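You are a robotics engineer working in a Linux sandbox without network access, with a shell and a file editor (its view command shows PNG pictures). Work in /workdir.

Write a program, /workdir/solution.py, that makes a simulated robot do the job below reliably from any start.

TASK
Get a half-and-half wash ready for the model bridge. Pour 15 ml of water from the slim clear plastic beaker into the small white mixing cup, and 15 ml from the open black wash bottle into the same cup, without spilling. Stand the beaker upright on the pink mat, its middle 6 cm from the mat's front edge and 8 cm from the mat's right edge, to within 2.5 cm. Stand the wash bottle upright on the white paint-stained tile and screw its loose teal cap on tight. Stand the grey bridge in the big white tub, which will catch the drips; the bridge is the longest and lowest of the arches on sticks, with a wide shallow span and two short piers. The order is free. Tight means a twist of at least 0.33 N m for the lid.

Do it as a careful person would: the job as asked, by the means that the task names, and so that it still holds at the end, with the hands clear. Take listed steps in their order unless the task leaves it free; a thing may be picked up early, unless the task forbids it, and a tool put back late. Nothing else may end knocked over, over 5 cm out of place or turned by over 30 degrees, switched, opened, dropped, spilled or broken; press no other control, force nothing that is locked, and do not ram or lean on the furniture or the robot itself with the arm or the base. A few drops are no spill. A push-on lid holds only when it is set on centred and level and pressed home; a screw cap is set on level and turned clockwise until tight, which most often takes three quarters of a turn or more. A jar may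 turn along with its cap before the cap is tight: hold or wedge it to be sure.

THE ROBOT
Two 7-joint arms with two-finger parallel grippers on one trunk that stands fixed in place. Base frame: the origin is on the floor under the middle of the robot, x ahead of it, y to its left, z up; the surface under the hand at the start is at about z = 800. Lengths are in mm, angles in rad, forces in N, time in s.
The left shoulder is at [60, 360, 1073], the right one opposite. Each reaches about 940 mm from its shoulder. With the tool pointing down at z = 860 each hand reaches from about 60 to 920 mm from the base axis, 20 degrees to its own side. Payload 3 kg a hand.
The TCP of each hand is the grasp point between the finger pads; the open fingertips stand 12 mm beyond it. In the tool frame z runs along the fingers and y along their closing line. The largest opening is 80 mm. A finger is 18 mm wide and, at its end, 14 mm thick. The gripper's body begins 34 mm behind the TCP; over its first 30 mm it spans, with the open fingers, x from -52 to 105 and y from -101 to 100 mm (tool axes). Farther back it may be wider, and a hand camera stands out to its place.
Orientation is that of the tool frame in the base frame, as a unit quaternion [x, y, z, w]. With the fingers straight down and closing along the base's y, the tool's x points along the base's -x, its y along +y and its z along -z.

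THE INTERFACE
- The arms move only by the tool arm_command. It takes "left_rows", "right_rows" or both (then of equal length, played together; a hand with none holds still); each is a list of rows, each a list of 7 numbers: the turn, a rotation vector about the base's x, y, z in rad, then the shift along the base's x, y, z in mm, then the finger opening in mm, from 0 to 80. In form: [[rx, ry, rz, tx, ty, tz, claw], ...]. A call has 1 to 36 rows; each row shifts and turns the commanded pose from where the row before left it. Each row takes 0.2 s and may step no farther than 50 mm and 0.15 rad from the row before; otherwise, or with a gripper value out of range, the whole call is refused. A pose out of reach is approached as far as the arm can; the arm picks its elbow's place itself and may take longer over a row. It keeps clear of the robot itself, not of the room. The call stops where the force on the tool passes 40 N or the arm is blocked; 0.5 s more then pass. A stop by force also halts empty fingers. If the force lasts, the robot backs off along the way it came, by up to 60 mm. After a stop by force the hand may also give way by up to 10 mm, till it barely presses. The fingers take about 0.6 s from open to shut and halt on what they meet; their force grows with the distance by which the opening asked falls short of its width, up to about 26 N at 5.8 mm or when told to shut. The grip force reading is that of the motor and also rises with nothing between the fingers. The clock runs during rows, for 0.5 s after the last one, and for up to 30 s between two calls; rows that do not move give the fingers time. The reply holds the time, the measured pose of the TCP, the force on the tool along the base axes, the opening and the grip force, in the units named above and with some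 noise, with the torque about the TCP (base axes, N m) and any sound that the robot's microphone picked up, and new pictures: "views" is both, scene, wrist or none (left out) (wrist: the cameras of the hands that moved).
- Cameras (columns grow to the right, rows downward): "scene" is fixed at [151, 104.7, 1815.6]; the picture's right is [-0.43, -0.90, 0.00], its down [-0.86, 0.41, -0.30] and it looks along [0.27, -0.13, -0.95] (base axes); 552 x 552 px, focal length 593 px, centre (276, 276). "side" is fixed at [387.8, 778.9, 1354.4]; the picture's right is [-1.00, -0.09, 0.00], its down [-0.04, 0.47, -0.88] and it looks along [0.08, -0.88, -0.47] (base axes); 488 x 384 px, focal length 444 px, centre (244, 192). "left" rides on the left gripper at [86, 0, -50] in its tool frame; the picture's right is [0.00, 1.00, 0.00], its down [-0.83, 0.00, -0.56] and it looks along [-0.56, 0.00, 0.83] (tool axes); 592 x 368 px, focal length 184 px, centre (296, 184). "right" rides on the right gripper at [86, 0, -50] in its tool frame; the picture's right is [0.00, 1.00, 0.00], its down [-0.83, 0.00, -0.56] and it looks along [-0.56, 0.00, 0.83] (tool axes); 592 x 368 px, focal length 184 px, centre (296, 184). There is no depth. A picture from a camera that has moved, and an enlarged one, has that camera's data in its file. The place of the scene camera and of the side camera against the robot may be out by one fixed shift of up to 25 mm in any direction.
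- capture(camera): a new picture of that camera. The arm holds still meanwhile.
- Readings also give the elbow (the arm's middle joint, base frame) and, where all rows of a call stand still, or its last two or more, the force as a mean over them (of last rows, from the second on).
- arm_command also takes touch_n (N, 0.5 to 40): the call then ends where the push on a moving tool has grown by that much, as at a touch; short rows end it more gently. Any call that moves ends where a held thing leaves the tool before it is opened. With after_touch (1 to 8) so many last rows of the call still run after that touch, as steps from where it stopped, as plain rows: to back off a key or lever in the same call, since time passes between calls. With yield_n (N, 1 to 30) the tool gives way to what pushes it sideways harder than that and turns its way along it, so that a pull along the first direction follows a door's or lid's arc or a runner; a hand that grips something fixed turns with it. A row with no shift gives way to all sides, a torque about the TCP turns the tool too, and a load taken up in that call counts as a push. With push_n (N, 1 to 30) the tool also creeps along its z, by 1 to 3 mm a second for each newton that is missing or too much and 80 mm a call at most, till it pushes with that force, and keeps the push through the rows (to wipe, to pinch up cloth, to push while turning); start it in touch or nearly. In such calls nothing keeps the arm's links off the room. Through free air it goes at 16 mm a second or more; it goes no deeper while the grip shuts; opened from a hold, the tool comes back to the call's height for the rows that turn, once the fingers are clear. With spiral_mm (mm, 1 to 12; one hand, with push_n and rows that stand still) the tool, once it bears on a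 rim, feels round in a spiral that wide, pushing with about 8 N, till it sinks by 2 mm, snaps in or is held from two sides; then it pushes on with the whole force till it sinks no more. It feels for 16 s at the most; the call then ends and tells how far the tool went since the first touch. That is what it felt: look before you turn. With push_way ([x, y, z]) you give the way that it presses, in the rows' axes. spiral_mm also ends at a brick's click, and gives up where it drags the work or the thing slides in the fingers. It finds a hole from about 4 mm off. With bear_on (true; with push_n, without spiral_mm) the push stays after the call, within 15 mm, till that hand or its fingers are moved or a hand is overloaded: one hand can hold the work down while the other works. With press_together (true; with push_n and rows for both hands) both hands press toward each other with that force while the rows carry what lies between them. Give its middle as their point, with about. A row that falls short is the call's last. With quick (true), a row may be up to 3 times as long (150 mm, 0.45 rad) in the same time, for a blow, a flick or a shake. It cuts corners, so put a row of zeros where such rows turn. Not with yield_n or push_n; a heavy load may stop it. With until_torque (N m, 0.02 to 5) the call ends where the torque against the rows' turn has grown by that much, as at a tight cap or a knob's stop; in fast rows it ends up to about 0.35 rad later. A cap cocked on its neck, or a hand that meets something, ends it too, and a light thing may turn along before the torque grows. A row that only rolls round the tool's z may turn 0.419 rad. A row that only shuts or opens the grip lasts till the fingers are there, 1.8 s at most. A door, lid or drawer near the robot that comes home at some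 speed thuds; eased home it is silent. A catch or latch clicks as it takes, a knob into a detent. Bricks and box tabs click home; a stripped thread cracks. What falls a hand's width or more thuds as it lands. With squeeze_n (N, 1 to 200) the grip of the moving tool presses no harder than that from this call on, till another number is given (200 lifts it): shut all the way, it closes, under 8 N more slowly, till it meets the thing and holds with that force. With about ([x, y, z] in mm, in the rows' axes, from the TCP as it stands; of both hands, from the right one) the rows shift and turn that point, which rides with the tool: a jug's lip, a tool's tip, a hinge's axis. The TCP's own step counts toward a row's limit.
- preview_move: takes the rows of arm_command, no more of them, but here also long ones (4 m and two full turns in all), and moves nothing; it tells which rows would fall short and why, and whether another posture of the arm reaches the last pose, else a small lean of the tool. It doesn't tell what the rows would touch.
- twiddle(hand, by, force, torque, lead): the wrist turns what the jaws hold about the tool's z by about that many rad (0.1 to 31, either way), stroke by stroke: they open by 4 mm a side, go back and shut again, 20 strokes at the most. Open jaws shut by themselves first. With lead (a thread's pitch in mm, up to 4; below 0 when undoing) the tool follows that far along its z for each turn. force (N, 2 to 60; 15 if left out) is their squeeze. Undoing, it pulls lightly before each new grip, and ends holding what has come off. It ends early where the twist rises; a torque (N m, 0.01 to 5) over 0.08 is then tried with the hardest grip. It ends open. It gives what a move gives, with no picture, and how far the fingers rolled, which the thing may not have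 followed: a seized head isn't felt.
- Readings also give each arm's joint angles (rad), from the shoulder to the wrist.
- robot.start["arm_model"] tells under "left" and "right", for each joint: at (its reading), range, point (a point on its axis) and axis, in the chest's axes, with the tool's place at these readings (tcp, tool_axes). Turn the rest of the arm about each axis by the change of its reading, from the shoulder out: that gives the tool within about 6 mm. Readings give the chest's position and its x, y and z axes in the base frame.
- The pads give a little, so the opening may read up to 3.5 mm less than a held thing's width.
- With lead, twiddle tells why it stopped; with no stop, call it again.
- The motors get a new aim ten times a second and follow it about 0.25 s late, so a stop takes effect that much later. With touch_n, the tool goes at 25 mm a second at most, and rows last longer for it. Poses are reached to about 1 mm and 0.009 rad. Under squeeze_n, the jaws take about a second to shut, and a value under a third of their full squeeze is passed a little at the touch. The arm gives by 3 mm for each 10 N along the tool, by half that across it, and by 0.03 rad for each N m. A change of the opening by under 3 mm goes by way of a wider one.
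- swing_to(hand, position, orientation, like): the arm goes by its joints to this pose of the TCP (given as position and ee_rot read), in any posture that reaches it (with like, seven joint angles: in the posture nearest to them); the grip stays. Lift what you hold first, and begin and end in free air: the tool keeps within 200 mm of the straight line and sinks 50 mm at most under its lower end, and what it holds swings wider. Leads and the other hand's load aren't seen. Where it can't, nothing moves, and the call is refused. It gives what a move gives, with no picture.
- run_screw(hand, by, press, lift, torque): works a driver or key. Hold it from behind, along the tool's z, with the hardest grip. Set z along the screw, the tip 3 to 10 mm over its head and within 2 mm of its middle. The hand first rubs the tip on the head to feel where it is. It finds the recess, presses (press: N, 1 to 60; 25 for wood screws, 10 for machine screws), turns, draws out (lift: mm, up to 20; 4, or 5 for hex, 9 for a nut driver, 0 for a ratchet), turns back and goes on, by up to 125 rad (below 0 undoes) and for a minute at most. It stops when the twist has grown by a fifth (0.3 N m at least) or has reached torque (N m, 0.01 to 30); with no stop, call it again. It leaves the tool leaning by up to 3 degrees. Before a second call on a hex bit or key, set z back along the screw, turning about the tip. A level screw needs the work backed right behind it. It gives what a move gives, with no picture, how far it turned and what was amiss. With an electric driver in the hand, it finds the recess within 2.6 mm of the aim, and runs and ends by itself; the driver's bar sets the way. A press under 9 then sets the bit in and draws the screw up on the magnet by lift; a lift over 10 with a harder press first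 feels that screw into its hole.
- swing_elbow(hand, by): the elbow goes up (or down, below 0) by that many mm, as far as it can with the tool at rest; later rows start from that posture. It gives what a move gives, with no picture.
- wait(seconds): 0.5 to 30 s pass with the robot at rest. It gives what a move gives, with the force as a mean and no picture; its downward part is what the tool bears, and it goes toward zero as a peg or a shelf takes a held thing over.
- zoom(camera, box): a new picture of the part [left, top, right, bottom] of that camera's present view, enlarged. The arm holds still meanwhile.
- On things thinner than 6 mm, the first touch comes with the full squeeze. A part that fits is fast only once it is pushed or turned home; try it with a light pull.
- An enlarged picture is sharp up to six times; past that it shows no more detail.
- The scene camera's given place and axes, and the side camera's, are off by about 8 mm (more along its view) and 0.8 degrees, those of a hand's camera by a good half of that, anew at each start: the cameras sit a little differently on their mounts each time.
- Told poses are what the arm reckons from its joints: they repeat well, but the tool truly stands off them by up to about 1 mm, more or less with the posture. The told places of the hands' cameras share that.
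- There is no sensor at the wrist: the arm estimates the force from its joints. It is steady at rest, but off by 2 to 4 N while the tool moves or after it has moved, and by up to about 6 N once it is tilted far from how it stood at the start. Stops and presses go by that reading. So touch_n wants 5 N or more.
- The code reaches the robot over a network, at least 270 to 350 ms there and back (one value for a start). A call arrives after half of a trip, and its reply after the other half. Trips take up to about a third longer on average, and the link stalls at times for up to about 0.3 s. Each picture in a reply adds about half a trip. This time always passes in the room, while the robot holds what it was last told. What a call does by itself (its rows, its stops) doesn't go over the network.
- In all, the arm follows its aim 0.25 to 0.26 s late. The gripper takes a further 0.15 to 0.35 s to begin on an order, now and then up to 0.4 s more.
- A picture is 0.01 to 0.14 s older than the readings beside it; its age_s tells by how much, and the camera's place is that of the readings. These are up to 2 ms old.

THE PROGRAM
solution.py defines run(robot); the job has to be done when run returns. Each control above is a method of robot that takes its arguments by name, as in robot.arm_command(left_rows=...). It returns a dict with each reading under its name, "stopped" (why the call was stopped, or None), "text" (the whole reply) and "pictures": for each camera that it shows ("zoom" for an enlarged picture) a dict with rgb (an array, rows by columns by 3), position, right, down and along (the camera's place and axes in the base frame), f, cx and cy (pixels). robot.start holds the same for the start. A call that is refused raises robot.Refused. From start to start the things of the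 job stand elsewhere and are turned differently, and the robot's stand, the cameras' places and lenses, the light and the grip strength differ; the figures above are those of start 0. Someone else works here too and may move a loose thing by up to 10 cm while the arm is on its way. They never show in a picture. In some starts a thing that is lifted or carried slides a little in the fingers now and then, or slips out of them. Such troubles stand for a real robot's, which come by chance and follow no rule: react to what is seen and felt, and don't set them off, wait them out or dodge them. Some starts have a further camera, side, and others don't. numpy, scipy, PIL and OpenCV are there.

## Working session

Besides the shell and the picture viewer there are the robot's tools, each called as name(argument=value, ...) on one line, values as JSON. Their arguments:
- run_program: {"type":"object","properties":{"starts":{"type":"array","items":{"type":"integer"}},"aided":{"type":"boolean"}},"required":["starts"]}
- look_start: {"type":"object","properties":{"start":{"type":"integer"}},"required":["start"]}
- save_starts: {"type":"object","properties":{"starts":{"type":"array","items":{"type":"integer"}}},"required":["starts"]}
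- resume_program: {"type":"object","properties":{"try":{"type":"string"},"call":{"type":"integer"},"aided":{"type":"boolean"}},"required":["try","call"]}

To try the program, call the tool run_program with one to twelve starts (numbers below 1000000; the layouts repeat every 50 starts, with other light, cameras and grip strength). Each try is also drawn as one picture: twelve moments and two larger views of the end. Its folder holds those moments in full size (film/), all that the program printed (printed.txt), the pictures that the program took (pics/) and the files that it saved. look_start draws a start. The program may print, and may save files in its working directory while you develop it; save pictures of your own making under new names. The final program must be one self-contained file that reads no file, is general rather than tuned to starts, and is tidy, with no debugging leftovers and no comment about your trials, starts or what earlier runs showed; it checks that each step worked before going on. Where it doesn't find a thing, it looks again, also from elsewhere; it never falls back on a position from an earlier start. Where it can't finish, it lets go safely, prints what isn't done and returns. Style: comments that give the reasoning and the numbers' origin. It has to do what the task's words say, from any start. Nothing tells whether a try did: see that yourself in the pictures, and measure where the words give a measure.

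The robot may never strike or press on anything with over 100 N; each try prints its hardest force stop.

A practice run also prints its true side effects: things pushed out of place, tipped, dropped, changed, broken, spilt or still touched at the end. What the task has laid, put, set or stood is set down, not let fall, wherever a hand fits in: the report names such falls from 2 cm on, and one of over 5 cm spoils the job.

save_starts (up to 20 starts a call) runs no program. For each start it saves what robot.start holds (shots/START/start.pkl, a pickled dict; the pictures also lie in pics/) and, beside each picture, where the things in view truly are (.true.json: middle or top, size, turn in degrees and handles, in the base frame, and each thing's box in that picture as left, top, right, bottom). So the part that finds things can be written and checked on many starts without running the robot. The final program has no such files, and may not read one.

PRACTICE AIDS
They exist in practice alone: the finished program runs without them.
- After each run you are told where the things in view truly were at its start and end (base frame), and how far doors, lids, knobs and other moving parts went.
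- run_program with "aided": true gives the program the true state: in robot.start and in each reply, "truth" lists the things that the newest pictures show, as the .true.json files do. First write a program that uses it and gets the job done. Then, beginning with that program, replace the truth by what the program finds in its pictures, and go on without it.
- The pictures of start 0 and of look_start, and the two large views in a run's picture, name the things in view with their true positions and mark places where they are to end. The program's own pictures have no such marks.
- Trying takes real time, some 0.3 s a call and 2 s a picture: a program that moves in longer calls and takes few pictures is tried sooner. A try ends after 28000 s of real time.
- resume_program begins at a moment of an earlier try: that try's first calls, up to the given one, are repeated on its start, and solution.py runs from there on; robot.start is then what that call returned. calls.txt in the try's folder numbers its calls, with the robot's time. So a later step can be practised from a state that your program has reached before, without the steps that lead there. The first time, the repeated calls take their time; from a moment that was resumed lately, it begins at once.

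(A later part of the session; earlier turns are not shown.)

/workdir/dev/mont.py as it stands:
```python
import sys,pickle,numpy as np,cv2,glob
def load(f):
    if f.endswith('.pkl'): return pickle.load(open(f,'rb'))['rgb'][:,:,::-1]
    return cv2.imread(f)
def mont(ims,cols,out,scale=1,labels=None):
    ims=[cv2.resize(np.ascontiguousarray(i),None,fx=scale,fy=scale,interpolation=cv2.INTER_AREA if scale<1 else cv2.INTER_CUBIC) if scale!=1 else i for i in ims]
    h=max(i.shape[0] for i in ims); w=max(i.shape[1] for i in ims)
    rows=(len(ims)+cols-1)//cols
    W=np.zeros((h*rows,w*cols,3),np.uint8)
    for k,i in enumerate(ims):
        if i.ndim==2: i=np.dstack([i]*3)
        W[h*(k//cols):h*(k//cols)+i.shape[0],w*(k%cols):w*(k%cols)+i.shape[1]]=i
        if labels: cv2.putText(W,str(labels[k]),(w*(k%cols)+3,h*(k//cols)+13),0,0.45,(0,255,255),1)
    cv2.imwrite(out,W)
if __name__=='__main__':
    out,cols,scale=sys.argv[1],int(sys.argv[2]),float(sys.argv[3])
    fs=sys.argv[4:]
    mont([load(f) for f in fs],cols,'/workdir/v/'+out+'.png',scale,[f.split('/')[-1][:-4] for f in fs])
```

```bash
cd /workdir/dev && cat src/e_hand.py src/f_bench.py
```

```text
# ---------------------------------------------------------------------------------- a hand

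def fingertip_drop(pitch):
    """How far below the TCP the fingertips reach: they stand 12 mm beyond it and are 18 wide."""
    return 12 * np.cos(np.radians(pitch)) + 9 * np.sin(np.radians(pitch))


class Grip:
    """A way of holding a thing: the TCP at a point of it (ahead, left, up from its place) and pitched so.

    turn is the hand's heading against the thing's own. hover and near (up, back) are where it looks from.
    """

    def __init__(self, thing, point, pitch, width, turn=0, hover=None, near=None):
        self.hover, self.near, self.opening = hover, near, min(1.9 * width, 80)
        self.thing, self.point, self.pitch, self.width, self.turn = thing, np.array(point, float), pitch, width, turn
        self.load = np.c_[self.in_tool(thing.spheres[:, :3]), thing.spheres[:, 3]]

    def in_tool(self, points):
        return (points - self.point) @ aim(self.turn, self.pitch)

    def place(self, pose):
        """The thing's place when the hand is at that pose."""
        return pose[:3] + aim(*pose[3:]) @ self.in_tool(np.zeros(3))

    def poses(self, place, headings, tilt=0, part=(0, 0, 0)):
        """The hand's poses with that part of the thing at place, and the thing tilted ahead."""
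        return poses(place, headings + self.turn, self.pitch - tilt, self.in_tool(np.array(part)))

    def stop(self, name, place, headings, tilt=0, part=(0, 0, 0), near=()):
        return Stop(name, self.poses(place, headings, tilt, part), self.width, self.load, (self.thing, *near))


class Hand:
    def __init__(self, robot, side, readings):
        self.robot, self.side, self.readings = robot, side, readings
        self.sign = 1 if side == "left" else -1
        self.chain = Chain(robot.start["arm_model"][side], np.array(robot.start["chest position"]), self.sign)
        self.heading, self.opening, self.grip = 180.0, 80.0, None
        self.mount, self.wood, self.latest = np.zeros(6), None, None

    def read(self, name):
        return np.array(self.readings[f"{self.side}_{name}"], float)

    def held(self):
        return self.grip and self.grip.thing

    def joints(self):
        return self.read("joint angles")

    def axes(self):
        return Rotation.from_quat(self.read("ee_rot")).as_matrix()

    def pose(self):
        """The measured pose, its heading counted through full turns as the last move's was."""
        x, y, z = self.axes().T
        heading = self.heading + (np.degrees(np.arctan2(y[0], -y[1])) - self.heading + 180) % 360 - 180
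        return np.r_[self.read("position"), heading, np.degrees(np.arctan2(x[2], -z[2]))]

    def play(self, path, **options):
        """Go through the poses, a row for each, and come to rest. Tells why it stopped early, if it did."""
        path = np.vstack([path, path[-1]])
        for part in np.array_split(path, -(-len(path) // 36)):
            axes = np.vstack([self.axes()[None], aim(part[:, 3], part[:, 4])])
            turns = Rotation.from_matrix(axes[1:] @ axes[:-1].transpose(0, 2, 1)).as_rotvec()
            shifts = np.diff(np.vstack([self.read("position"), part[:, :3]]), axis=0)
            stopped = self.command(np.c_[turns, shifts], **options)
            self.heading = part[-1, 3]
            if stopped:
                return stopped
        return None

    def command(self, moves, **options):
        rows = np.c_[moves, np.full(len(moves), self.opening)].tolist()
        reply = self.robot.arm_command(**{f"{self.side}_rows": rows}, **options)
        self.readings.update(reply)
        if self.grip and abs(self.read("finger_gap") - self.grip.width) > 5:
            name, self.grip = self.grip.thing.name, None
            raise Trouble(f"the {name} is not between the fingers")
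        return reply["stopped"]

    def line(self, pose, pace):
        """A straight path at pace mm, or a fifth as many degrees, a row, with half steps at its ends."""
        start = self.pose()
        way = pose - start
        rows = int(np.ceil(max(norm(way[:3]) / pace, norm(way[3:]) / min(pace / 5, 8), 1)))
        return start + np.outer(np.r_[np.arange(0.5, rows) / rows, 1], way)

    def go(self, *stops, pace=40):
        for pose in stops:
            stopped = self.play(self.line(pose, pace))
            # Rows count from the arm's aim, which a touch or a push leaves off the measured pose.
            if not stopped and norm(self.read("position") - pose[:3]) > 2.5:
                stopped = self.play(self.line(pose, pace))
            if stopped or norm(self.read("position") - pose[:3]) > 6:
                raise Trouble(f"the {self.side} hand did not get where it was sent ({stopped})")

    def swing(self, pose, posture):
        """Go by the joints. The robot refuses a swing that strays or sinks far, so such a one is cut into legs."""
        joints = np.linspace(self.joints(), posture, 25)
        places, axes, _, _ = self.chain.forward(joints)
        places[-1], axes[-1], self.heading = pose[:3], aim(*pose[3:]), pose[3]
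        for leg in (24, 12, 8, 6):
            chords = np.column_stack([np.interp(range(25), range(0, 25, leg), c[::leg]) for c in places.T])
            if norm(places - chords).max() < 160 and (chords - places)[:, 2].max() < 35:
                break
        for k in range(leg, 25, leg):
            reply = self.robot.swing_to(hand=self.side, position=places[k].tolist(), like=joints[k].tolist(),
                                        orientation=Rotation.from_matrix(axes[k]).as_quat().tolist())
            self.readings.update(reply)
            if reply["stopped"]:
                raise Trouble(f"the {self.side} arm's swing was stopped ({reply['stopped']})")

    def lower(self, pose, beyond=12):
        """Feel down to a little beyond the pose. Tells how far above it something was touched."""
        if not self.play(self.line(raised(pose, -beyond), 4), touch_n=6):
            raise Trouble(f"the {self.side} hand found nothing to set its load on")
        return self.read("position")[2] - pose[2]

    def open(self, gap=80):
        if gap != self.opening:
            self.opening, self.grip = gap, None
            self.command(np.zeros((3, 6)))

    def shut(self, grip):
        self.opening, self.grip = 0, grip
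        self.command(np.zeros((4, 6)))

    def turn(self, degrees, pace, **options):
        """Roll the upright hand clockwise, pace degrees a row."""
        rows = int(np.ceil(abs(degrees) / pace)) + 1
        return self.play(self.pose() - np.outer(np.linspace(0, degrees, rows), [0, 0, 0, 1, 0]), **options)

    def grip_anew(self, pose):
        """Let go of the cap, turn to that pose and grip again."""
        grip = self.grip
        self.open(grip.width + 14)
        self.turn(self.pose()[3] - pose[3], 23)
        self.go(pose)
        self.shut(grip)

    def picture(self):
        self.latest = self.robot.capture(camera=self.side)["pictures"][self.side]
        return self.latest

    def view(self, picture=None):
        load = self.grip.load if self.grip else NOTHING
        hidden = list(zip(self.read("position") + load[:, :3] @ self.axes().T, load[:, 3] - 3))
        return View(picture or self.picture(), self.mount, self.wood, self.read("finger_gap"), hidden)

    def close_up(self, point, reach):
        """An enlarged view of what lies within reach of the point, from the pose of the latest picture."""
        wide = self.view(self.latest)
        corners = wide.pixel(point + reach * unit(np.arange(0, 360, 30)))
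        box = np.clip([corners.min(0), corners.max(0)], 0, wide.rgb.shape[1::-1]).round().astype(int)
        return self.view(self.robot.zoom(camera=self.side, box=box.ravel().tolist())["pictures"]["zoom"])

# ---------------------------------------------------------------------------------- the bench

AROUND = np.arange(0.0, 360, 15)        # the headings that the planner chooses from
CARRY = 105                             # clears the bottle, the tallest loose thing, by 15
FOUND = 0.45                            # a thing matches its model by 0.6 or more, bare bench by 0.25 at most


class Bench:
    """Knows where things are, and finds, takes and sets them down."""

    def __init__(self, robot):
        self.robot = robot
        readings = dict(robot.start)
        self.hands = [Hand(robot, side, readings) for side in HANDS]
        self.tub = Round("tub", 52, 80, (51.5, 78), (52, 80), blue=(0.3, 0.5), dark=(-0.5, 0.6), step=0.2)
        self.cap = Round("cap", 17, 16, (17, 0), (17, 16), blue=(0.75, 1.4), dark=(-0.1, 1), step=0.6)
        self.cup = Round("cup", CUP_RADIUS, CUP_HEIGHT, (23.8, 41), (24, 42),
                         blue=(0.36, 0.52), dark=(-0.5, 0.7), step=0.33)
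        self.bottle = Bottle("bottle", 22, 90, (21.5, 0), (21.5, 58), mouth=14, flare=-15, ready=40, onset=68.8,
                             rate=2.8, blue=(0.4, 1.2), dark=(0.45, 2.5), step=0.25)
        self.beaker = Vessel("beaker", 27.5, 72, (23, 0), (25, 47), mouth=27.5, flare=3, ready=30, onset=45.5,
                             rate=2.3, blue=(0.2, 0.55), dark=(-1, 0.4), step=0.22)
        self.closed = Round("capped bottle", 22, 92, (17, 73), (17, 92), blue=(0.75, 1.4), dark=(-0.6, 2), step=0.4)
        self.tile, self.bridge = Tile(), Bridge()
        # The most distinctive first: what is found rules its place out for the rest.
        self.loose = [self.tub, self.tile, self.cap, self.bottle, self.cup, self.beaker]
        self.room, self.calibrated, self.surveys = None, False, 0

    # ------------------------------------------------------------------ planning

    def other(self, hand):
        return self.hands[hand is self.hands[0]]

    def planner(self, hand):
        return Planner(self.room, hand, self.other(hand))

    def plan(self, hand, groups, swing=False):
        """A route through the groups, or at least through the first of them."""
        for count in range(len(groups), 0, -1):
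            _, route = self.planner(hand).plan(groups[:count], swing)
            if route:
                return route
        raise Trouble(f"the {hand.side} hand has no clear way to its stop '{groups[0][0].name}'")

    def choose(self, thing, ways):
        """Hand, grip, groups and route of the first way (hand, grip, groups) that is roomy, else of the best."""
        least, best = np.inf, None
        for hand, grip, groups in ways:
            cost, route = self.planner(hand).plan(groups, swing=True)
            if cost < least - 10:
                least, best = cost, (hand, grip, groups, route)
            if least < 40 + 2 * sum(map(len, groups)):
                break
        if best is None:
            raise HemmedIn(f"there is no room to handle the {thing.name}")
        return best

    def nearest_hands(self, *things):
        return self.hands[::1 if sum(thing.place[1] for thing in things) > 0 else -1]

    def in_booth(self, point):
        x, y, _ = np.moveaxis(point - self.room.corner, -1, 0)
        return (x > 35) & (y > 492) & (y < 913)

    def booth_mouth(self):
        headings, pitches = np.mgrid[-75:46:30, 25:56:15].reshape(2, -1)
        return [Stop("mouth", poses(self.room.corner + [0, 700, 170], headings, pitches))]

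    def park(self, hand):
        """Out of the booth, then high up beside the work."""
        if self.in_booth(hand.pose()[:3]):
            hand.go(self.plan(hand, [self.booth_mouth()])["mouth"])
        home = np.array([250, 680 * hand.sign, 1100])
        if norm(hand.pose()[:3] - home) > 10:
            route = self.plan(hand, [[Stop("home", poses(home, AROUND[::4], 10))]], swing=True)
            hand.swing(route["home"], route["posture"])

    # ------------------------------------------------------------------ finding

    def places(self, xs, ys, thing):
        """Where in these ranges the thing could stand: on the table, mat, booth floor or tile, and in no other."""
        places = grid(np.arange(*xs, 4), np.arange(*ys, 4), TABLE).reshape(-1, 3)
        x, y, _ = (places - self.room.corner).T
        places[:, 2] += np.where(self.in_booth(places), BOOTH_FLOOR, MAT_THICKNESS * ((x > 0) & (y > 0) & (y < 940)))
        for other in self.loose:
            if other is thing or other.place is None:
                continue
            apart = norm((places - other.place)[:, :2])
            if other is self.tile:
                places[apart < 50, 2] = other.place[2] + other.height
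            elif thing is not self.tile:
                places = places[apart > other.radius + min(thing.radius, 25) - 8]
        return places

    def find(self, thing, views, reach):
        """Place, yaw and match of the thing within reach of where it was."""
        x, y, _ = thing.place
        return thing.search(views, self.places((x - reach, x + reach + 1), (y - reach, y + reach + 1), thing))

    def tour(self, hand):
        """Pictures from four sides and heights. Each new survey takes them from somewhere else."""
        shift, front = (0, -70, 70)[self.surveys % 3], self.room.corner[0]
        stops = [(190, 1100, 180, 10), (250, 960, 100, 15), (400, 1040, 260, 22), (430, 1100, 170, 12)]
        groups = []
        for k, (y, z, heading, pitch) in enumerate(stops):
            xs = (360, 400, front - 130) if k else (360,)
            spots = grid(xs, [(y + shift) * hand.sign], max(z, 1040) if self.calibrated else z).reshape(-1, 3)
            groups.append([Stop(k, poses(spots, heading * hand.sign, pitch))])
        route, pictures = self.plan(hand, groups, swing=True), []
        hand.swing(route[0], route.pop("posture"))
        for pose in route.values():
            hand.go(pose)
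            pictures.append(hand.picture())
        self.park(hand)
        return pictures

    def survey(self):
        """Calibrate the hand cameras, if that is still to do, and find the mat and the loose things."""
        pictures = {hand: [] for hand in self.hands}
        if self.room is None:
            # Straight back from the start is clear wherever the booth stands.
            for hand in self.hands:
                hand.go(np.array([360, 190 * hand.sign, 1100, 180, 10]))
                pictures[hand] = [self.robot.start["pictures"][hand.side], hand.picture()]
                hand.wood = wood_colour(pictures[hand])
            corner = find_mat_corner([hand.view(pictures[hand].pop()) for hand in self.hands])
            self.room = Room(corner, self.loose + [self.closed, self.bridge])
        for hand in self.hands:
            pictures[hand] += self.tour(hand)
        self.surveys += 1
        if not self.calibrated:
            for hand in self.hands:
                hand.wood = wood_colour(pictures[hand])
                hand.mount = calibrate(pictures[hand], hand.wood)
        views = [hand.view(picture) for hand in self.hands for picture in pictures[hand]]
        if not self.calibrated:
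            self.room, self.calibrated = Room(find_mat_corner(views), self.room.things), True
        x, y, _ = self.room.corner
        known = {thing: thing.place for thing in self.loose}
        for thing in self.loose:
            thing.place = None
        for thing in self.loose:
            place, yaw, match = thing.search(views, self.places((x - 270, x + 130), (y - 300, y + 1100), thing))
            thing.seen = match > FOUND
            if thing.seen:
                thing.place, thing.yaw = place, yaw
        for thing in self.loose:            # what isn't seen may still be in the way
            if not thing.seen:
                thing.place = known[thing]

    def need(self, *things):
        for thing in things:
            if not thing.seen:
                raise Trouble(f"the {thing.name} is not in sight")

    def look(self, hand, target):
        """Fix the target's place from close by and check its neighbours. Tells whether anything was moved."""
        view, moved = hand.view(), False
        others = [thing for thing in self.loose if thing.seen and thing is not target and thing is not hand.held()]
        for thing in [target] + others:
            if thing is not target and not view.shows(thing.place + thing.height * UP, thing.radius):
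                continue
            place, yaw, match = self.find(thing, [view], 8)
            if thing is not target and match > 0.25:
                continue
            if match < 0.6:
                place, yaw, match = self.find(thing, [view], 124)
            if match > (FOUND if thing is target else 0.6):
                moved |= norm(place - thing.place) > 12
                thing.place, thing.yaw = place, yaw
            elif thing is target:
                raise Trouble(f"the {thing.name} is not where it was")
        return moved

    # ------------------------------------------------------------------ taking and setting down

    def taking(self, grip, up=CARRY, place=None, headings=AROUND):
        """Two stops to look from, the grip and the lift."""
        place = grip.thing.place if place is None else place
        at, near = grip.poses(place, headings), (grip.thing,)
        return [Stop("hover", raised(at, *grip.hover), grip.opening), Stop("near", raised(at, *grip.near), grip.opening, near=near),
                Stop("grip", at, grip.opening, near=near), grip.stop("lift", place + up * UP, headings)]

    def setting(self, grip, spots, up=CARRY, headings=None):
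        if headings is None:
            spots, headings = np.repeat(spots, len(AROUND), 0), np.tile(AROUND, len(spots))
        down = grip.stop("down", spots, headings, near=(self.tile,))
        return [grip.stop("above", spots + up * UP, headings), down,
                Stop("away", raised(down.poses, max(up, 60)), grip.opening, near=down.near)]

    def free_spots(self, thing):
        """Up to three bare spots where either hand can spin above the thing: off the shoulders and the booth."""
        front = self.room.corner[0]
        spots = grid(np.arange(front - 220, front - 40, 15), np.arange(-240, 241, 15), TABLE).reshape(-1, 3)
        room = np.min([self.room.distance(spots, (thing,)) - thing.radius,
                       self.room.distance(spots + 60 * UP, (thing,)) - 45,
                       self.room.distance(spots + 150 * UP, self.loose) - 100,
                       np.hypot(spots[:, 0] - 60, np.abs(spots[:, 1]) - 360) - 300], 0)
        room = np.minimum(room, 70) - 0.03 * np.abs(spots[:, 1])
        chosen = []
        while len(chosen) < 3 and (room.max() > 15 or not chosen):
            chosen.append(spots[room.argmax()])
            room[norm(spots - chosen[-1]) < 70] = 0
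        return np.array(chosen)

    def take(self, thing, ways):
        """Grip and lift the thing in one of these ways, looking twice on the way in. Gives the hand."""
        hand, grip, groups, route = self.choose(thing, ways)
        hand.swing(route[groups[0][0].name], route["posture"])
        hand.open(grip.opening)
        heading, change = route["grip"][3] - grip.turn, np.zeros(5)
        for stop in ("hover", "near"):
            hand.go(route[stop] + change)
            if self.look(hand, thing):
                raise Moved(f"something was moved while a hand reached for the {thing.name}")
            if thing is self.bridge:
                heading += (thing.yaw - heading + 180) % 360 - 180
            change = grip.poses(thing.place, heading) - route["grip"]
        hand.go(route["grip"] + change, pace=15)
        hand.shut(grip)
        hand.go(route["lift"] + change, pace=20)
        return hand

    def set_down(self, hand, group):
        """Feel the way down with the load, let go and draw back."""
        grip, route = hand.grip, self.plan(hand, [group])
        hand.go(route["above"], pace=30)
        if hand.lower(route["down"]) > 15:
            raise Trouble(f"something is in the way under the {grip.thing.name}")
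        grip.thing.place, grip.thing.yaw = grip.place(route["down"]), route["down"][3] - grip.turn
        hand.open(grip.opening)
        hand.go(route["away"], pace=30)

    def recover(self):
        """Bring both hands out, empty, and leave what they held standing in a bare spot."""
        for hand in sorted(self.hands, key=lambda hand: hand.pose()[4]):
            grip, pose = hand.grip, hand.pose()
            if pose[4] < -80:               # it is level beside the bottle that the other hand holds
                hand.open()
                hand.go(raised(pose, 0, -100))
            elif pose[2] < TABLE + 150 or grip:
                if not grip:
                    hand.open(min(hand.read("finger_gap") + 45, 80))
                hand.go(np.r_[pose[:2], max(pose[2], TABLE + (80 if self.in_booth(pose[:3]) else 160)), pose[3:]], pace=20)
            if hand.held() is self.bridge:
                hand.go(raised(hand.pose(), max(TABLE + 215 - hand.pose()[2], 0) * (pose[4] < grip.pitch - 20)))
                self.set_down(hand, self.setting(grip, *self.bridge_rests()))
            elif hand.held():
                self.set_down(hand, self.setting(grip, self.free_spots(grip.thing)))
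            hand.open()
            self.park(hand)

    def let_go(self):
        """The last resort: feel straight down with whatever is held, open and draw back."""
        for hand in self.hands:
            with contextlib.suppress(Trouble, self.robot.Refused):
                pose = hand.pose()
                if hand.grip and hand.held() is not self.other(hand).held():
                    hand.lower(np.r_[pose[:2], TABLE + 25, pose[3:]])
                hand.open()
                hand.go(pose)

    def bridge_rests(self):
        """Spots at the front of the booth, the height to come in at, and yaws that leave the pier free."""
        x, y, yaws = np.mgrid[100:161:30, 660:701:40, -90:-59:15].reshape(3, -1)
        return self.room.corner + np.c_[x, y, np.full(len(x), BOOTH_FLOOR)], 30, yaws
```

```bash
cd /workdir/dev && cat src/g_job.py; cat wrap.py; cat build.py; cat lg.sh; cat ed.py
```

```text
# ---------------------------------------------------------------------------------- the job

STROKE = 135            # degrees that the hand turns the cap before it grips anew
TIGHT = 0.33            # N m
LEAN = 57               # degrees from the table: the flattest that keeps the fingers above the tub's rim


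class Job(Bench):
    """The steps of the job. Each can be run again, and then does what is still missing."""

    def __init__(self, robot):
        super().__init__(robot)
        self.capped = Grip(self.closed, 92 * UP, 0, 32.7, hover=(110, 70), near=(45, 40))
        self.tight = False

    def make_room(self, thing):
        """Move a hemmed-in thing to a bare spot, with any grip that reaches it."""
        spots = self.free_spots(thing)
        grips = [self.cap_grip(p) if thing is self.cap else self.vessel_grip(thing, p) for p in (25, 40, 55, 0)]
        hand = self.take(thing, ((hand, grip, [self.taking(grip), self.setting(grip, spots)])
                                 for grip in grips for hand in self.nearest_hands(thing)))
        self.set_down(hand, self.setting(hand.grip, self.free_spots(thing)))
        self.park(hand)

    def fetch(self, thing, ways):
        try:
            return self.take(thing, ways())
        except HemmedIn:
            self.make_room(thing)
            return self.take(thing, ways())

    # ------------------------------------------------------------------ pouring

    @staticmethod
    def vessel_grip(vessel, pitch):
        """The axis runs through the pads' middle, 4 mm beyond the TCP, and the rim clears the gripper's body."""
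        a = np.radians(pitch)
        height = max(53, vessel.height - (35 - vessel.mouth * np.sin(a)) / np.cos(a))
        return Grip(vessel, height * UP - 4 * aim(0, pitch)[:, 2], pitch, 2 * vessel.radius - 1.5,
                    hover=(90, 70), near=(35, 45))

    def vessel_ways(self, vessel, spots, pour):
        """From the side with the camera on top: tilting then brings the camera over the cup."""
        for places in spots:
            for pitch in (62, 71, 52, 42):
                grip = self.vessel_grip(vessel, pitch)
                for hand in self.nearest_hands(vessel, self.cup):
                    yield hand, grip, [self.taking(grip), *[self.pouring(grip)] * pour, self.setting(grip, places)]

    def tilted(self, grip, heading, tilt):
        """The hand's pose with the vessel tilted so over the cup."""
        vessel = grip.thing
        short, height = vessel.lip(np.asarray(tilt, float)[..., None])
        lip = self.cup.place + height * UP - short * unit(heading)
        return grip.poses(lip, heading, tilt, (vessel.mouth, 0, vessel.height))

    def pouring(self, grip):
        vessel = grip.thing
        ready = self.tilted(grip, AROUND, vessel.ready)
        dip = self.tilted(grip, AROUND, vessel.tilt_for(MEASURE + 2 - vessel.poured))
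        upright = grip.stop("upright", self.cup.place + CARRY * UP - 55 * unit(AROUND), AROUND)
        close = upright._replace(near=(vessel, self.cup))
        return [upright, upright._replace(name="over", poses=raised(ready, 85)),
                *[close._replace(name=name, poses=pose) for name, pose in
                  (("ready", ready), ("dip", dip), ("ready", ready), ("over", raised(ready, 85)))], upright]

    def pour(self, hand, afterward):
        """Pour in short dips, reading the cup's level after each, until the measure is in."""
        grip, vessel = hand.grip, hand.held()
        for _ in range(4):
            route = self.plan(hand, [self.pouring(grip), afterward])
            heading = route["ready"][3]
            hand.go(route["upright"], route["over"], pace=30)
            if not self.look(hand, self.cup):
                hand.go(self.tilted(grip, heading, vessel.ready), pace=20)
                if not self.look(hand, self.cup):
                    break
            hand.go(route["over"], route["upright"], pace=30)
        else:
            raise Trouble("the cup does not stay where it is")
        before = self.bottle.poured + self.beaker.poured - vessel.poured
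        for dip in range(8):
            # What is in the cup can't be taken out. So the first dip only feels out how the vessel
            # sits in the fingers, and the others aim a little short.
            tilt = vessel.tilt_for((0.9 if dip else 0.4) * (MEASURE - vessel.poured))
            rise = np.linspace(vessel.ready, tilt, 8)
            path = self.tilted(grip, heading, np.r_[rise, np.full(10, tilt), rise[-2::-1], np.full(5, vessel.ready)])
            if hand.play(path):
                hand.go(raised(path[-1], 10))
                raise Trouble(f"the {vessel.name} met something while it was tilted")
            poured = read_level(hand.close_up(self.cup.place + CUP_HEIGHT * UP, 32), self.cup) - before
            print("dip", vessel.name, round(tilt, 2), round(poured, 2))
            vessel.learn(tilt, poured)
            self.cup.blue, self.cup.dark = (0.2, 2), (-0.5, 5)      # it now shows black inside
            if vessel.done():
                break
        hand.go(route["over"], route["upright"], pace=30)
        if not vessel.done():
            raise Trouble(f"only {vessel.poured:.0f} ml came out of the {vessel.name}")

    def pour_wash(self):
        """The black wash goes in first: the cup's level then shows plainly, under the water too."""
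        if not self.bottle.done():
            self.need(self.bottle, self.cup)
            hand = self.fetch(self.bottle, lambda: self.vessel_ways(self.bottle, [self.free_spots(self.bottle)], True))
            self.pour(hand, self.setting(hand.grip, self.free_spots(self.bottle)))
            self.set_down(hand, self.setting(hand.grip, self.free_spots(self.bottle)))
            self.park(hand)

    def beaker_goal(self):
        return self.room.corner + [60, 80, MAT_THICKNESS]

    def pour_water(self):
        if not self.beaker.done():
            self.need(self.beaker, self.cup)
            goal = self.beaker_goal()[None]
            hand = self.fetch(self.beaker, lambda: self.vessel_ways(self.beaker, [goal, self.free_spots(self.beaker)], True))
            setting = self.setting(hand.grip, goal)
            self.pour(hand, setting)
            self.set_down(hand, setting)
            self.look(hand, self.beaker)
            self.park(hand)

    def stand_beaker(self):
        self.need(self.beaker)
        goal = self.beaker_goal()
        if norm(self.beaker.place - goal) > 15:
            hand = self.fetch(self.beaker, lambda: self.vessel_ways(self.beaker, [goal[None]], False))
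            self.set_down(hand, self.setting(hand.grip, goal[None]))
            if self.look(hand, self.beaker):
                raise Moved("the beaker is not where it was set down")
            self.park(hand)

    # ------------------------------------------------------------------ the cap

    def cap_grip(self, pitch):
        """The fingertips' lowest corners stay 2.5 mm above the table."""
        return Grip(self.cap, (fingertip_drop(pitch) + 2.5) * UP, pitch, 32.7, hover=(125, 60), near=(75, 55 * (pitch == 0)))

    def seating(self, grip):
        place, near = self.bottle.place, (self.bottle, self.cap)
        return [grip.stop("sight", place + 125 * UP - 70 * unit(AROUND), AROUND),
                grip.stop("neck", place + 100 * UP, AROUND, near=near),
                grip.stop("turned", place + 80 * UP, AROUND - STROKE, near=near),
                self.capped.stop("hanging", place + CARRY * UP, AROUND - STROKE, near=near)]

    def tightening(self):
        """In front of the booth, midway between the arms, and high enough for a camera under the bottle."""
        place = np.array([min(self.room.corner[0] - 100, 430), 0, TABLE + 180])
        return [self.capped.stop("meet", place, AROUND[::2]), self.capped.stop("tight", place, AROUND[::2] - STROKE)]

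    def onto_tile(self):
        group = self.setting(self.capped, (self.tile.place + self.tile.height * UP)[None])
        return [group[0]._replace(name="view", poses=raised(group[0].poses, 15, 60))] + group

    def cap_ways(self):
        grip = self.cap_grip(0)
        for hand in self.hands:
            yield hand, grip, [self.taking(grip, 125), self.seating(grip), self.tightening(), self.onto_tile()]

    def start_thread(self, hand):
        """Set the cap on and turn it by more than a full turn, after which the bottle hangs by it."""
        grip = hand.grip
        for _ in range(4):
            route = self.plan(hand, [self.seating(grip), self.tightening()])
            hand.go(route["sight"])
            if self.look(hand, self.bottle):
                continue
            rim = grip.poses(self.bottle.place + self.bottle.height * UP, route["neck"][3])
            hand.go(raised(rim, 10), pace=25)
            print("seat", hand.lower(rim, 16))
            for stroke in range(3):
                if stroke:
                    hand.grip_anew(np.r_[rim[:2], hand.pose()[2], rim[3:]])
                hand.turn(STROKE, 17, push_n=8)           # the push also keeps the bottle from turning along
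                print("stroke", hand.pose() - rim)
            hand.go(raised(hand.pose(), 20), pace=8)
            view = hand.view()
            foot = self.bottle.place + 21 * unit(hand.heading + np.arange(-40, 41, 10)) + 4 * UP
            print("foot", np.median(view.sample(foot)[1]))
            if np.median(view.sample(foot)[1]) < 0.25:
                self.loose = [self.tub, self.tile, self.closed, self.cup, self.beaker]
                self.cap.place, self.bottle.place, self.closed.seen, hand.grip = None, None, True, self.capped
                hand.go(raised(hand.pose(), CARRY - 20), pace=20)
                return
            hand.go(raised(hand.pose(), 25))
        raise Trouble("the cap does not take the thread")

    def tighten(self, hand):
        """The other hand holds the bottle while the cap is turned until the pads slip on it."""
        helper = self.other(hand)
        meet = self.plan(hand, [self.tightening(), self.onto_tile()])["meet"]
        hand.go(meet, pace=30)
        grip = Grip(self.closed, (3, 0, 35), -90, 43)
        at = grip.poses(self.capped.place(meet), helper.sign * np.arange(45.0, 150, 15))
        route = self.plan(helper, [[Stop("beside", raised(at, 0, -130)), Stop("hold", at)]], swing=True)
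        helper.open()
        helper.swing(route["beside"], route["posture"])
        helper.go(route["hold"], pace=20)
        helper.shut(grip)
        twists = []
        for _ in range(24):
            if hand.heading < meet[3] - STROKE + 15:
                hand.grip_anew(meet)
            hand.turn(STROKE / 6, 6)
            # Both arms feel the same twist, which halves the error of their estimates.
            twists.append((hand.read("ft_torque")[2] - helper.read("ft_torque")[2]) / 2)
            if len(twists) > 1 and min(twists[-2:]) > TIGHT:
                self.tight = True
                break
        print("twists", np.round(twists, 2))
        hand.grip_anew(meet - [0, 0, 0, STROKE, 0])
        helper.open()
        helper.go(route["beside"])
        self.park(helper)

    def on_tile(self):
        return norm((self.closed.place - self.tile.place)[:2]) < 25

    def close_bottle(self):
        if self.closed in self.loose:
            self.need(self.closed, self.tile)
            if self.tight and self.on_tile():
                return
            groups = [self.taking(self.capped), *[self.tightening()] * (not self.tight), self.onto_tile()]
            hand = self.take(self.closed, ((hand, self.capped, groups) for hand in self.hands))
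        else:
            self.need(self.cap, self.bottle, self.tile)
            hand = self.fetch(self.cap, self.cap_ways)
            self.start_thread(hand)
        if not self.tight:
            self.tighten(hand)
        for _ in range(4):
            hand.go(self.plan(hand, [self.onto_tile()])["view"], pace=30)
            if not self.look(hand, self.tile):
                break
        self.set_down(hand, self.onto_tile()[1:])
        self.look(hand, self.closed)
        self.park(hand)
        if not (self.tight and self.on_tile()):
            raise Trouble("the bottle is not on the tile" if self.tight else "the cap did not come tight")

    # ------------------------------------------------------------------ the bridge

    def bridge_grip(self, x, y, pitch, width, turn):
        """The plate is thin, so the fingertips' lowest corners go to 1 mm above what it lies on."""
        return Grip(self.bridge, (x, y, fingertip_drop(pitch) + 1), pitch, width, turn, hover=(60, 60), near=(35, 12))

    def into_tub(self, grip):
        """A look past the bridge, then down with its far end.

        That goes close to one wall, where it can't slide, so that the bridge leans across the tub onto the rim.
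        """
        headings, sides = np.tile(AROUND[::2], 2), np.repeat([[-125], [125]], len(AROUND[::2]), 0)
        beside = self.tub.place + 140 * UP - 50 * unit(headings) + sides * unit(headings + 90)
        foot, end = self.tub.place + 18 * unit(AROUND) + 2 * UP, (Bridge.END, 0, 0)
        stand = grip.stop("stand", foot, AROUND, LEAN, end, near=(self.tub,))
        return [[grip.stop("beside", beside, headings)],
                [grip.stop("hang", foot + CARRY * UP, AROUND, LEAN, end), stand,
                 Stop("leave", raised(stand.poses, 50, -25), near=stand.near),
                 Stop("away", raised(stand.poses, 130, -35), near=stand.near)]]

    def standing_ways(self, places, yaws):
        """Across the pier's whole height, so that pitching the hand stands the bridge on its far end."""
        for pitch in (35, 20):
            grip = self.bridge_grip(3, 0, pitch, 53, 0)
            for hand in self.hands:
                yield hand, grip, [self.booth_mouth(), self.taking(grip, 80, places, yaws), *self.into_tub(grip)]

    def draw_bridge_out(self):
        """At the back of the booth there is room only for a grip across the pier's width."""
        spots, up, yaws = self.bridge_rests()
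        _, later, _, route = self.choose(self.bridge, self.standing_ways(spots, yaws))
        rest = later.place(route["grip"])[None], up, route["grip"][3:4]
        grips = [self.bridge_grip(0, -14, pitch, 25, turn) for turn in (90, -90) for pitch in (35, 25, 45, 55)]
        hand = self.take(self.bridge, ((hand, grip, [self.booth_mouth(), self.taking(grip, up, None, np.array([self.bridge.yaw])),
                                                     self.setting(grip, *rest)]) for grip in grips for hand in self.hands))
        self.set_down(hand, self.setting(hand.grip, *rest))
        self.look(hand, self.bridge)
        hand.go(self.plan(hand, [self.booth_mouth()])["mouth"])

    def find_bridge(self):
        """Look into the booth, then over the bench in front of it."""
        hand, corner = self.hands[0], self.room.corner
        places = self.places(corner[0] + np.array([-260, 380]), corner[1] + np.array([300, 1050]), self.bridge)
        for x, y, z, pitch in ((40, 690, 170, 60), (90, 660, 130, 45), (-150, 600, 230, 35), (-150, 800, 230, 35)):
            stop = Stop("peer", poses(corner + [x, y, z], np.array([0, 15, 30]), pitch))
            _, route = self.planner(hand).plan([[stop]], swing=True)
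            if route:
                hand.swing(route["peer"], route["posture"])
                hand.open()
                place, yaw, match = self.bridge.search([hand.view()], places)
                if match > 0.6:
                    self.bridge.place, self.bridge.yaw = place, yaw
                    return
        raise Trouble("the bridge is not in sight")

    def stand_bridge(self):
        if self.bridge.stood:
            return
        self.need(self.tub)
        self.find_bridge()
        try:
            hand = self.take(self.bridge, self.standing_ways(self.bridge.place, np.array([self.bridge.yaw])))
        except HemmedIn:
            self.draw_bridge_out()
            hand = self.take(self.bridge, self.standing_ways(self.bridge.place, np.array([self.bridge.yaw])))
        for _ in range(4):
            hand.go(self.plan(hand, self.into_tub(hand.grip))["beside"], pace=30)
            if not self.look(hand, self.tub):
                break
        route = self.plan(hand, self.into_tub(hand.grip)[1:])
        hand.go(route["hang"], pace=30)
        hand.view()
        if hand.lower(route["stand"]) > 15:
            raise Trouble("the bridge does not reach the tub's floor")
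        hand.view()
        hand.open()
        self.bridge.place, self.bridge.stood = self.tub.place, True
        hand.go(route["leave"], route["away"], pace=20)
        hand.view()
        self.park(hand)


def attempt(job, step):
    """Try a step up to four times, clearing up and looking afresh in between. Tells whether it worked."""
    lost = False
    for _ in range(4):
        try:
            if lost or not job.calibrated:
                job.survey()
            step()
            return True
        except (Trouble, job.robot.Refused) as trouble:
            print("Trouble:", trouble)
            lost = not isinstance(trouble, Moved)
            job.recover()
    return False


def run(robot):
    job = Job(robot)
    undone = {job.pour_wash: "pour 15 ml from the wash bottle",
              job.pour_water: "pour 15 ml of water",
              job.stand_beaker: "stand the beaker on the mat",
              job.close_bottle: "cap the bottle and stand it on the tile",
              job.stand_bridge: "stand the bridge in the tub"}
    try:
        for step in list(undone):
            # Without the wash in the cup, the water can't be measured.
            if (step != job.pour_water or job.bottle.done()) and attempt(job, step):
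                del undone[step]
    except (Trouble, robot.Refused) as trouble:
        print("Giving up:", trouble)
        job.let_go()
    for name in undone.values():
        print("Not done:", name)


# ---- development wrapper
import pickle as _pk, time as _time, sys as _sys
np.set_printoptions(precision=1, suppress=True, linewidth=200)
_NAMES={'slop tub':'tub','palette tile':'tile','wash bottle':'bottle','mixing cup':'cup','water beaker':'beaker','lid':'cap','low model bridge arch':'bridge'}
_MID={'bottle':(0,0,45),'capped bottle':(0,0,45),'beaker':(0,0,36),'cap':(0,0,8),'bridge':(37,-31,3)}
class _Rec:
    def __init__(s, r):
        s._r=r; s.Refused=r.Refused; s.start=dict(r.start); s.n=0; s.truth={}; s.job=None; s.log=open('log.txt','w')
        if STATE: s.start['arm_model']=STATE['model']; s.n=STATE['n']
        s.upd(s.start)
    def upd(s,r):
        t=r.get('truth') or []
        if isinstance(t,dict): t=t.get('things',[])
        s.new={x['name']:x for x in t if not (x['name']=='mixing cup' and x['centre'][2]>822 and x['centre'][0]>640)}
        s.chg=[n for n,x in s.new.items() if n in _NAMES and (n not in s.truth or norm(np.array(x['centre'])-s.truth[n]['centre'])>1.5 or x.get('tilt')!=s.truth[n].get('tilt'))]
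        s.truth.update(s.new)
    def __getattr__(s,name):
        f=getattr(s._r,name)
        def call(**kw):
            fr=_sys._getframe(1); st=[]
            while fr and fr.f_code.co_name not in('attempt','run'): st.append(fr.f_code.co_name); fr=fr.f_back
            r=f(**kw); s.n+=1; s.upd(r); J=s.job
            h=kw.get('hand') or kw.get('camera') or ('left' if 'left_rows' in kw else 'right'); H=J.hands[h=='right']
            o=[s.n,'/'.join([x for x in st[::-1] if x not in('play','command','view')][-3:]),h[0],r.get('time') or '']
            if h+'_position' in r and name not in('capture','zoom'):
                o+=[r[h+'_position'],'q',np.round(r[h+'_joint angles'],2).tolist(),'F',r[h+'_force'],'T',r['left_ft_torque'][2],r['right_ft_torque'][2],'g',r[h+'_finger_gap'],r[h+'_grip_force'],(r['stopped'] or '').replace('the force on the tool changed by as much as was asked','touch').split('; the commanded')[0]]
                o+=[l for l in r['text'].split('\n') if 'sound' in l or 'hear' in l]
            for c,P in (r.get('pictures') or {}).items():
                _pk.dump(dict(P,truth=dict(s.truth),new=list(s.new),side=h,mount=H.mount,wood=H.wood,where=st[::-1],state={k:v for k,v in H.readings.items() if k not in('pictures','arm_model','truth')},
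                    known={t.name:(t.place,t.yaw) for t in J.loose+[J.bridge]},corner=J.room and J.room.corner,grip=H.grip and (H.grip.thing.name,H.grip.point,H.grip.pitch,H.grip.turn,H.grip.load)),open('p%03d.pkl'%s.n,'wb'))
                for n,x in s.new.items():
                    if H.grip and _NAMES.get(n)==H.grip.thing.name.split()[-1]:
                        p=H.pose(); g=H.grip
                        o+=['HELD',aim(g.turn,g.pitch)@((x['centre']-p[:3])@H.axes()-g.in_tool(np.array(_MID[g.thing.name]))),'tilt %s/%.0f'%(x.get('tilt'),g.pitch-p[4])]
                        if n in s.chg: s.chg.remove(n)
            o+=['%s%s%s/%s'%(_NAMES[n].upper(),np.int32(s.new[n]['centre']),s.new[n].get('yaw'),s.new[n].get('tilt')) for n in s.chg]
            print(*o,file=s.log,flush=True)
            return r
        return call
_init=Job.__init__
def _i(self,robot):
    robot.job=self; _init(self,robot)
    if STATE:
        for n,v in STATE['things'].items(): vars(getattr(self,n)).update({k:v[k] for k in('place','yaw','seen','poured','stood') if k in v})
        if self.bottle.poured: self.cup.blue,self.cup.dark=STATE['things']['cup']['blue'],STATE['things']['cup']['dark']
        every=self.loose+[self.closed,self.bridge]
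        self.loose=[t for n in STATE['loose'] for t in every if t.name==n]; self.tight=STATE['tight']
        self.room=Room(STATE['corner'],every); self.calibrated=True; self.surveys=1
        for h,v in zip(self.hands,STATE['hands']): vars(h).update(v)
Job.__init__=_i
_search=Thing.search
def _s(self,views,places):
    p,y,m=_search(self,views,places); t=[x for n,x in _R.truth.items() if _NAMES.get(n)==self.name.split()[-1]]
    print('    search',self.name,len(views),len(places),p,'%.0f %.2f'%(y,m),'err',(p-t[0]['centre'])[:2] if t and p is not None else '',file=_R.log,flush=True); return p,y,m
Thing.search=_s
_plan=Planner.plan
def _p(self,groups,swing=False):
    t=_time.process_time(); c,r=_plan(self,groups,swing)
    print('    plan',self.hand.side,[g[0].name for g in groups],'%.0f %.1fs'%(c,_time.process_time()-t),r and [r[g[0].name][3:].round().tolist() for g in groups],file=_R.log,flush=True); return c,r
Planner.plan=_p
def _save(job):
    _pk.dump(dict(n=_R.n,things={n:vars(getattr(job,n)) for n in [*_NAMES.values(),'closed']},loose=[t.name for t in job.loose],corner=job.room and job.room.corner,tight=job.tight,model=_R.start['arm_model'],
        hands=[dict(mount=h.mount,wood=h.wood,heading=h.heading,opening=h.opening) for h in job.hands]),open('state%03d.pkl'%_R.n,'wb'))
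_survey=Job.survey
def survey(job): _survey(job); _save(job)
Job.survey=survey
def _side(job):
    P=_R.start.get('pictures',{}).get('side')
    for t in (job.bottle,job.beaker,job.cup) if P else ():
        d=np.array([P[k] for k in('right','down','along')])@(t.place+t.height/2*UP-P['position'])
        u=np.array([P['cx'],P['cy']])+P['f']*d[:2]/d[2]
        try: Z=_R._r.zoom(camera='side',box=[int(u[0]-40),int(u[1]-40),int(u[0]+40),int(u[1]+40)])['pictures']['zoom']
        except _R.Refused: continue
        _R.n+=1; _pk.dump(dict(Z,place=t.place),open('z_%s.pkl'%t.name,'wb'))
_attempt=attempt
def _a(job,step):
    if step.__name__ in SKIP: return True
    r=_attempt(job,step)
    if step.__name__=='pour_water': _side(job)
    _save(job); print('--',step.__name__,_R.n,job.hands[0].readings['time'],file=_R.log); return r
attempt=_a
SKIP=(); STATE=None
_run=run
def run(robot):
    global _R
    _R=_Rec(robot); _run(_R)
import glob,sys
def source(): return ''.join(open(f).read() for f in sorted(glob.glob('/workdir/dev/src/*.py'),key=lambda f:f.replace('c2_','cz')))
if __name__=='__main__':
    s=source()+''.join(open('/workdir/dev/'+f).read() for f in sys.argv[1:])
    open('/workdir/solution.py','w').write(s); print(s.count('\n'),'lines')
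#!/bin/bash
# lg.sh run from to [width]
awk -v a=$2 -v b=$3 '$1+0>0{n=$1+0} n>=a&&n<=b' /workdir/runs/$1/log.txt | sed -e "s/ q \[[^]]*\]//" -e 's/ T [^g]*g / g /' | cut -c1-${4:-170}
def sub(f,a,b,count=1):
    f='/workdir/dev/'+f; s=open(f).read(); assert s.count(a)>=1,(f,a); assert count!=1 or s.count(a)==1,(f,a,s.count(a))
    open(f,'w').write(s.replace(a,b))
def between(f,a,b,new):
    f='/workdir/dev/'+f; s=open(f).read(); i=s.index(a); j=s.index(b,i) if b else len(s)
    open(f,'w').write(s[:i]+new+s[j:])
```

```bash
cd /workdir/dev && cat lv.py; cat ev.py; cat crop.py; cat fake.py | head -120; ls ../runs
```

```text
import pickle,glob,sys
from build import source
exec(source())
_f=fit_circle
def fit_circle(*a):
    r=_f(*a); print('   (%.2f %.2f)'%r[1:],end=''); return r
for f in sorted(glob.glob('../runs/%s/p*.pkl'%sys.argv[1])):
    P=pickle.load(open(f,'rb'))
    if 'close_up' in P['where'] and 'pour' in ' '.join(P['where']):
        v=View(P,P['mount'],P['wood'],P['state'][P['side']+'_finger_gap'])
        class C: place=P['known']['cup'][0]
        print(f[-12:],end=''); print(' ',read_level(v,C),np.round(v.origin-C.place))
"""ev.py glob things [patch.py] : single-view and survey detection statistics against the truth"""
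import os; os.environ['OMP_NUM_THREADS']='1'; os.environ['OPENBLAS_NUM_THREADS']='1'
import pickle,glob,sys
from build import source
exec(source())
np.set_printoptions(precision=1,suppress=True,linewidth=170)
NAMES={'slop tub':'tub','palette tile':'tile','wash bottle':'bottle','mixing cup':'cup','water beaker':'beaker','lid':'cap'}
class R: start=pickle.load(open('/workdir/shots/0/start.pkl','rb'))
patch=lambda J:None
if len(sys.argv)>3: exec(open(sys.argv[3]).read())
want=sys.argv[2].split(','); out={}
def job(P,filled,corner):
    J=Job(R); patch(J); J.room=type('r',(),dict(corner=corner))
    for n,t in P['truth'].items():
        if n in NAMES and t['tilt']<8 and t['foot_top_z'][0]<812: getattr(J,NAMES[n]).place=at_height(t['centre'],max(800,t['foot_top_z'][0]))
    T=P['truth']
    if 'lid' in T and T['lid']['centre'][2]>860 and norm(np.array(T['lid']['centre'][:2])-T['wash bottle']['centre'][:2])<6:
        J.closed.place=J.bottle.place; J.loose=[J.tub,J.tile,J.closed,J.cup,J.beaker]
    if filled: J.cup.blue,J.cup.dark=(0.2,2),(-.5,5)
    return J
def test(J,t,views,reach,tag,kind):
    true=t.place; t.place=true+[1.3,1.7,0]
    p,_,m=J.find(t,views,8); x,y,_=true
    pl=J.places((x-reach,x+reach),(y-reach,y+reach),t) if reach else J.places(J.room.corner[0]+np.array([-270,130]),J.room.corner[1]+np.array([-300,1100]),t)
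    t.place=true
    q,_,f=t.search(views,pl[norm((pl-true)[:,:2])>t.radius+10])
    out.setdefault((t.name,kind),[]).append((m,99 if p is None else norm((p-true)[:2]),f,tag))
for d in sorted(glob.glob('../runs/'+sys.argv[1])):
    S=pickle.load(open(sorted(glob.glob(d+'/state*.pkl'))[-1],'rb')); filled=False; sv=[]; ns=0
    for f in sorted(glob.glob(d+'/p*.pkl')):
        P=pickle.load(open(f,'rb')); s=P['side']; H=S['hands'][s=='right']; st=P['state']; tag=d.split('start')[1]+'/'+f[-7:-4]
        load=P['grip'][4] if P['grip'] else NOTHING
        v=View(P,H['mount'],H['wood'],st[s+'_finger_gap'],list(zip(st[s+'_position']+load[:,:3]@Rotation.from_quat(st[s+'_ee_rot']).as_matrix().T,load[:,3]-3)))
        if 'close_up' in P['where']: filled=True; continue
        if 'tour' in P['where']:
            sv.append(v)
            if len(sv)==8:
                J=job(P,filled,S['corner']); ns+=1
                for t in J.loose:
                    if t.place is not None and t.name.split()[0] in want and ns<4: test(J,t,sv,0,tag,'survey')
                sv=[]
        elif 'survey' not in P['where']:
            J=job(P,filled,S['corner'])
            for t in J.loose:
                if t.place is not None and t.name.split()[0] in want and v.shows(t.place+t.height*UP,t.radius): test(J,t,[v],124,tag,'near' if norm(v.origin-t.place)<260 else 'far')
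for k,r in sorted(out.items()):
    m,e,f,tag=map(np.array,zip(*r)); eg=np.where(m>.6,e,0)
    print('%-14s %-6s n%3d m %.2f e %.1f'%(*k,len(m),np.median(m),np.median(e)),'| low',*['%s:%.2f'%(tag[i],m[i]) for i in m.argsort()[:3]],'| err',*['%s:%.1f'%(tag[i],eg[i]) for i in eg.argsort()[:-3:-1]],'| false',*['%s:%.2f'%(tag[i],f[i]) for i in f.argsort()[:-3:-1]])
import pickle,sys
from build import source
exec(source())
from mont import mont
name=sys.argv[1]; ims=[]; import glob
for tag in sys.argv[2:]:
    s,n=tag.split('/'); d=sorted(glob.glob('../runs/*_start%s/p%s.pkl'%(s,n)))[-1]; P=pickle.load(open(d,'rb'))
    H=pickle.load(open(sorted(glob.glob(d[:-8]+'state*.pkl'))[-1],'rb'))['hands'][P['side']=='right']
    v=View(P,H['mount'],H['wood']); t=[x for k,x in P['truth'].items() if name in k][0]; c=np.array(t['centre']); u=v.pixel(c); r=max(t['size'])*.75*v.f/((c-v.origin)@v.axes[:,2])
    g=np.linspace(-r,r,230); uv=(u+np.stack(np.meshgrid(g,g),-1)).astype(np.float32); v.sample(c[None])
    b=np.uint8(np.clip(cv2.remap(v._maps,uv,None,cv2.INTER_LINEAR)[...,1]/1.2,0,1)*255)
    ims.append(np.vstack([cv2.remap(P['rgb'],uv,None,cv2.INTER_CUBIC)[:,:,::-1],cv2.applyColorMap(b,cv2.COLORMAP_TURBO)]))
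mont(ims,8,'../v/c.png',1,sys.argv[2:])
"""kinematic fake robot: checks control flow and planning, with true places in place of pictures"""
import os; os.environ['OMP_NUM_THREADS']='1'; os.environ['OPENBLAS_NUM_THREADS']='1'
import pickle,time,sys
from build import source
exec(source())
from tab import things
np.set_printoptions(precision=2,suppress=True,linewidth=170)
NAMES={'slop tub':'tub','palette tile':'tile','wash bottle':'bottle','mixing cup':'cup','water beaker':'beaker'}
class Fake:
    class Refused(Exception): pass
    def __init__(s,n):
        s.start=pickle.load(open(f'/workdir/shots/{n}/start.pkl','rb')); s.t=0; s.worst=(9,'')
    def reply(s,h,q,stopped=None):
        p,M,_,_=h.chain.forward(q[None])
        return {h.side+'_position':p[0],h.side+'_ee_rot':Rotation.from_matrix(M[0]).as_quat(),h.side+'_joint angles':q,'stopped':stopped,h.side+'_finger_gap':h.grip.width if h.grip else h.opening,h.side+'_ft_torque':[0,0,1 if h.grip and h.grip.pitch==0 else 0]}
    def arm_command(s,**kw):
        h=s.job.hands['right_rows' in kw]; rows=np.array(kw[h.side+'_rows']); q=h.joints(); p=h.read('position'); M=h.axes()
        assert len(rows)<=36 and norm(rows[:,3:6]).max()<=50,rows
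        for r in rows:
            roll=norm(np.cross(r[:3],M[:,2]))<.01
            assert norm(r[:3])<=(0.419 if roll else .15),r
            p=p+r[3:6]; M=Rotation.from_rotvec(r[:3]).as_matrix()@M; x,y,z=M.T
            q,e=h.chain.follow(q[None],np.r_[p,np.degrees(np.arctan2(y[0],-y[1])),np.degrees(np.arctan2(x[2],-z[2]))][None],3); q=q[0]
            s.worst=min(s.worst,(round(float(h.chain.margin(q[None])[0]),2),sys._getframe(4).f_code.co_name))
        s.t+=len(rows)*.2+.9
        return s.reply(h,q,'touch' if 'touch_n' in kw else None)
    def swing_to(s,hand,position,orientation,like):
        h=s.job.hands[hand=='right']; s.t+=1+1.4*np.abs(h.joints()-like).max(); return s.reply(h,np.array(like))
class V:
    def sample(s,p): return np.zeros((4,len(p)))
Hand.view=lambda s,p=None:V(); Hand.picture=lambda s:None; Hand.close_up=lambda s,*a:V()
fit_circle=lambda v,m,*a:(m,17,1)
def sim(n,seed=0):
    r=Fake(n); J=r.job=Job(r); T=things(n); rng=np.random.default_rng(seed*100+n); out=[]
    global read_level,print
    read_level=lambda v,c:15+J.bottle.poured
    c=at_height(np.array([t for t in T if t['name']=='craft mat'][0]['centre'])-[300,470,0],800)
    for h in J.hands: h.go(np.array([360,190*h.sign,1100,180,10]))
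    J.room=Room(c,J.loose+[J.bridge]); k=[len(J.tour(h)) for h in J.hands]; J.calibrated=True
    if k!=[4,4]: out.append(f'tour{k}')
    for t in T:
        if t['name'] in NAMES and t['centre'][0]<c[0]+150: getattr(J,NAMES[t['name']]).place=at_height(t['centre'],800)
    J.cap.place=c+[-180,620,0]
    for t in J.loose: t.seen=True
    if seed:
      for t in rng.permutation(J.loose)[:3]:
        for _ in range(50):
            p=t.place+rng.uniform(50,100)*unit(rng.uniform(0,360))
            if p[0]>c[0]-270+min(t.radius,55) and J.room.distance(p[None],(t,))[0]>min(t.radius,60)+10: t.place=p; break
    J.survey=lambda:None
    J.look=lambda h,t:False
    J.bridge.search=lambda *a:(c+[309,637.7,7],256.,1) if J.bridge.place is None else (J.bridge.place,J.bridge.yaw,1)
    mk=J.make_room; J.make_room=lambda t:(out.append('room:'+t.name),mk(t))
    P=print; print=lambda *a:out.append(str(a[1])) if a[0]=='Trouble:' else None
    t0=time.time()
    for st in (J.pour_wash,J.pour_water,J.stand_beaker,J.close_bottle,J.stand_bridge):
        if not attempt(J,st): out.append('FAILED '+st.__name__)
    print=P; print(n,seed,'t %.0f cpu %.0f'%(r.t,time.time()-t0),r.worst,*dict.fromkeys(out),sep=' | ',flush=True)
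    return J
if __name__=='__main__':
    for n in eval(sys.argv[1]):
        try: sim(n,int(sys.argv[2]))
        except Exception as e: import builtins; print=builtins.print; print(n,sys.argv[2],"EXC",repr(e)[:150],flush=True)
004_start0
005_start0
006_start0
007_start0
008_start1
008_start10
008_start13
008_start17
008_start18
008_start3
008_start36
008_start41
008_start47
008_start7
009_start0
010_start0
011_start0
012_start0
012_start7
013_start0
014_start0
015_start103
015_start111
015_start122
015_start135
```

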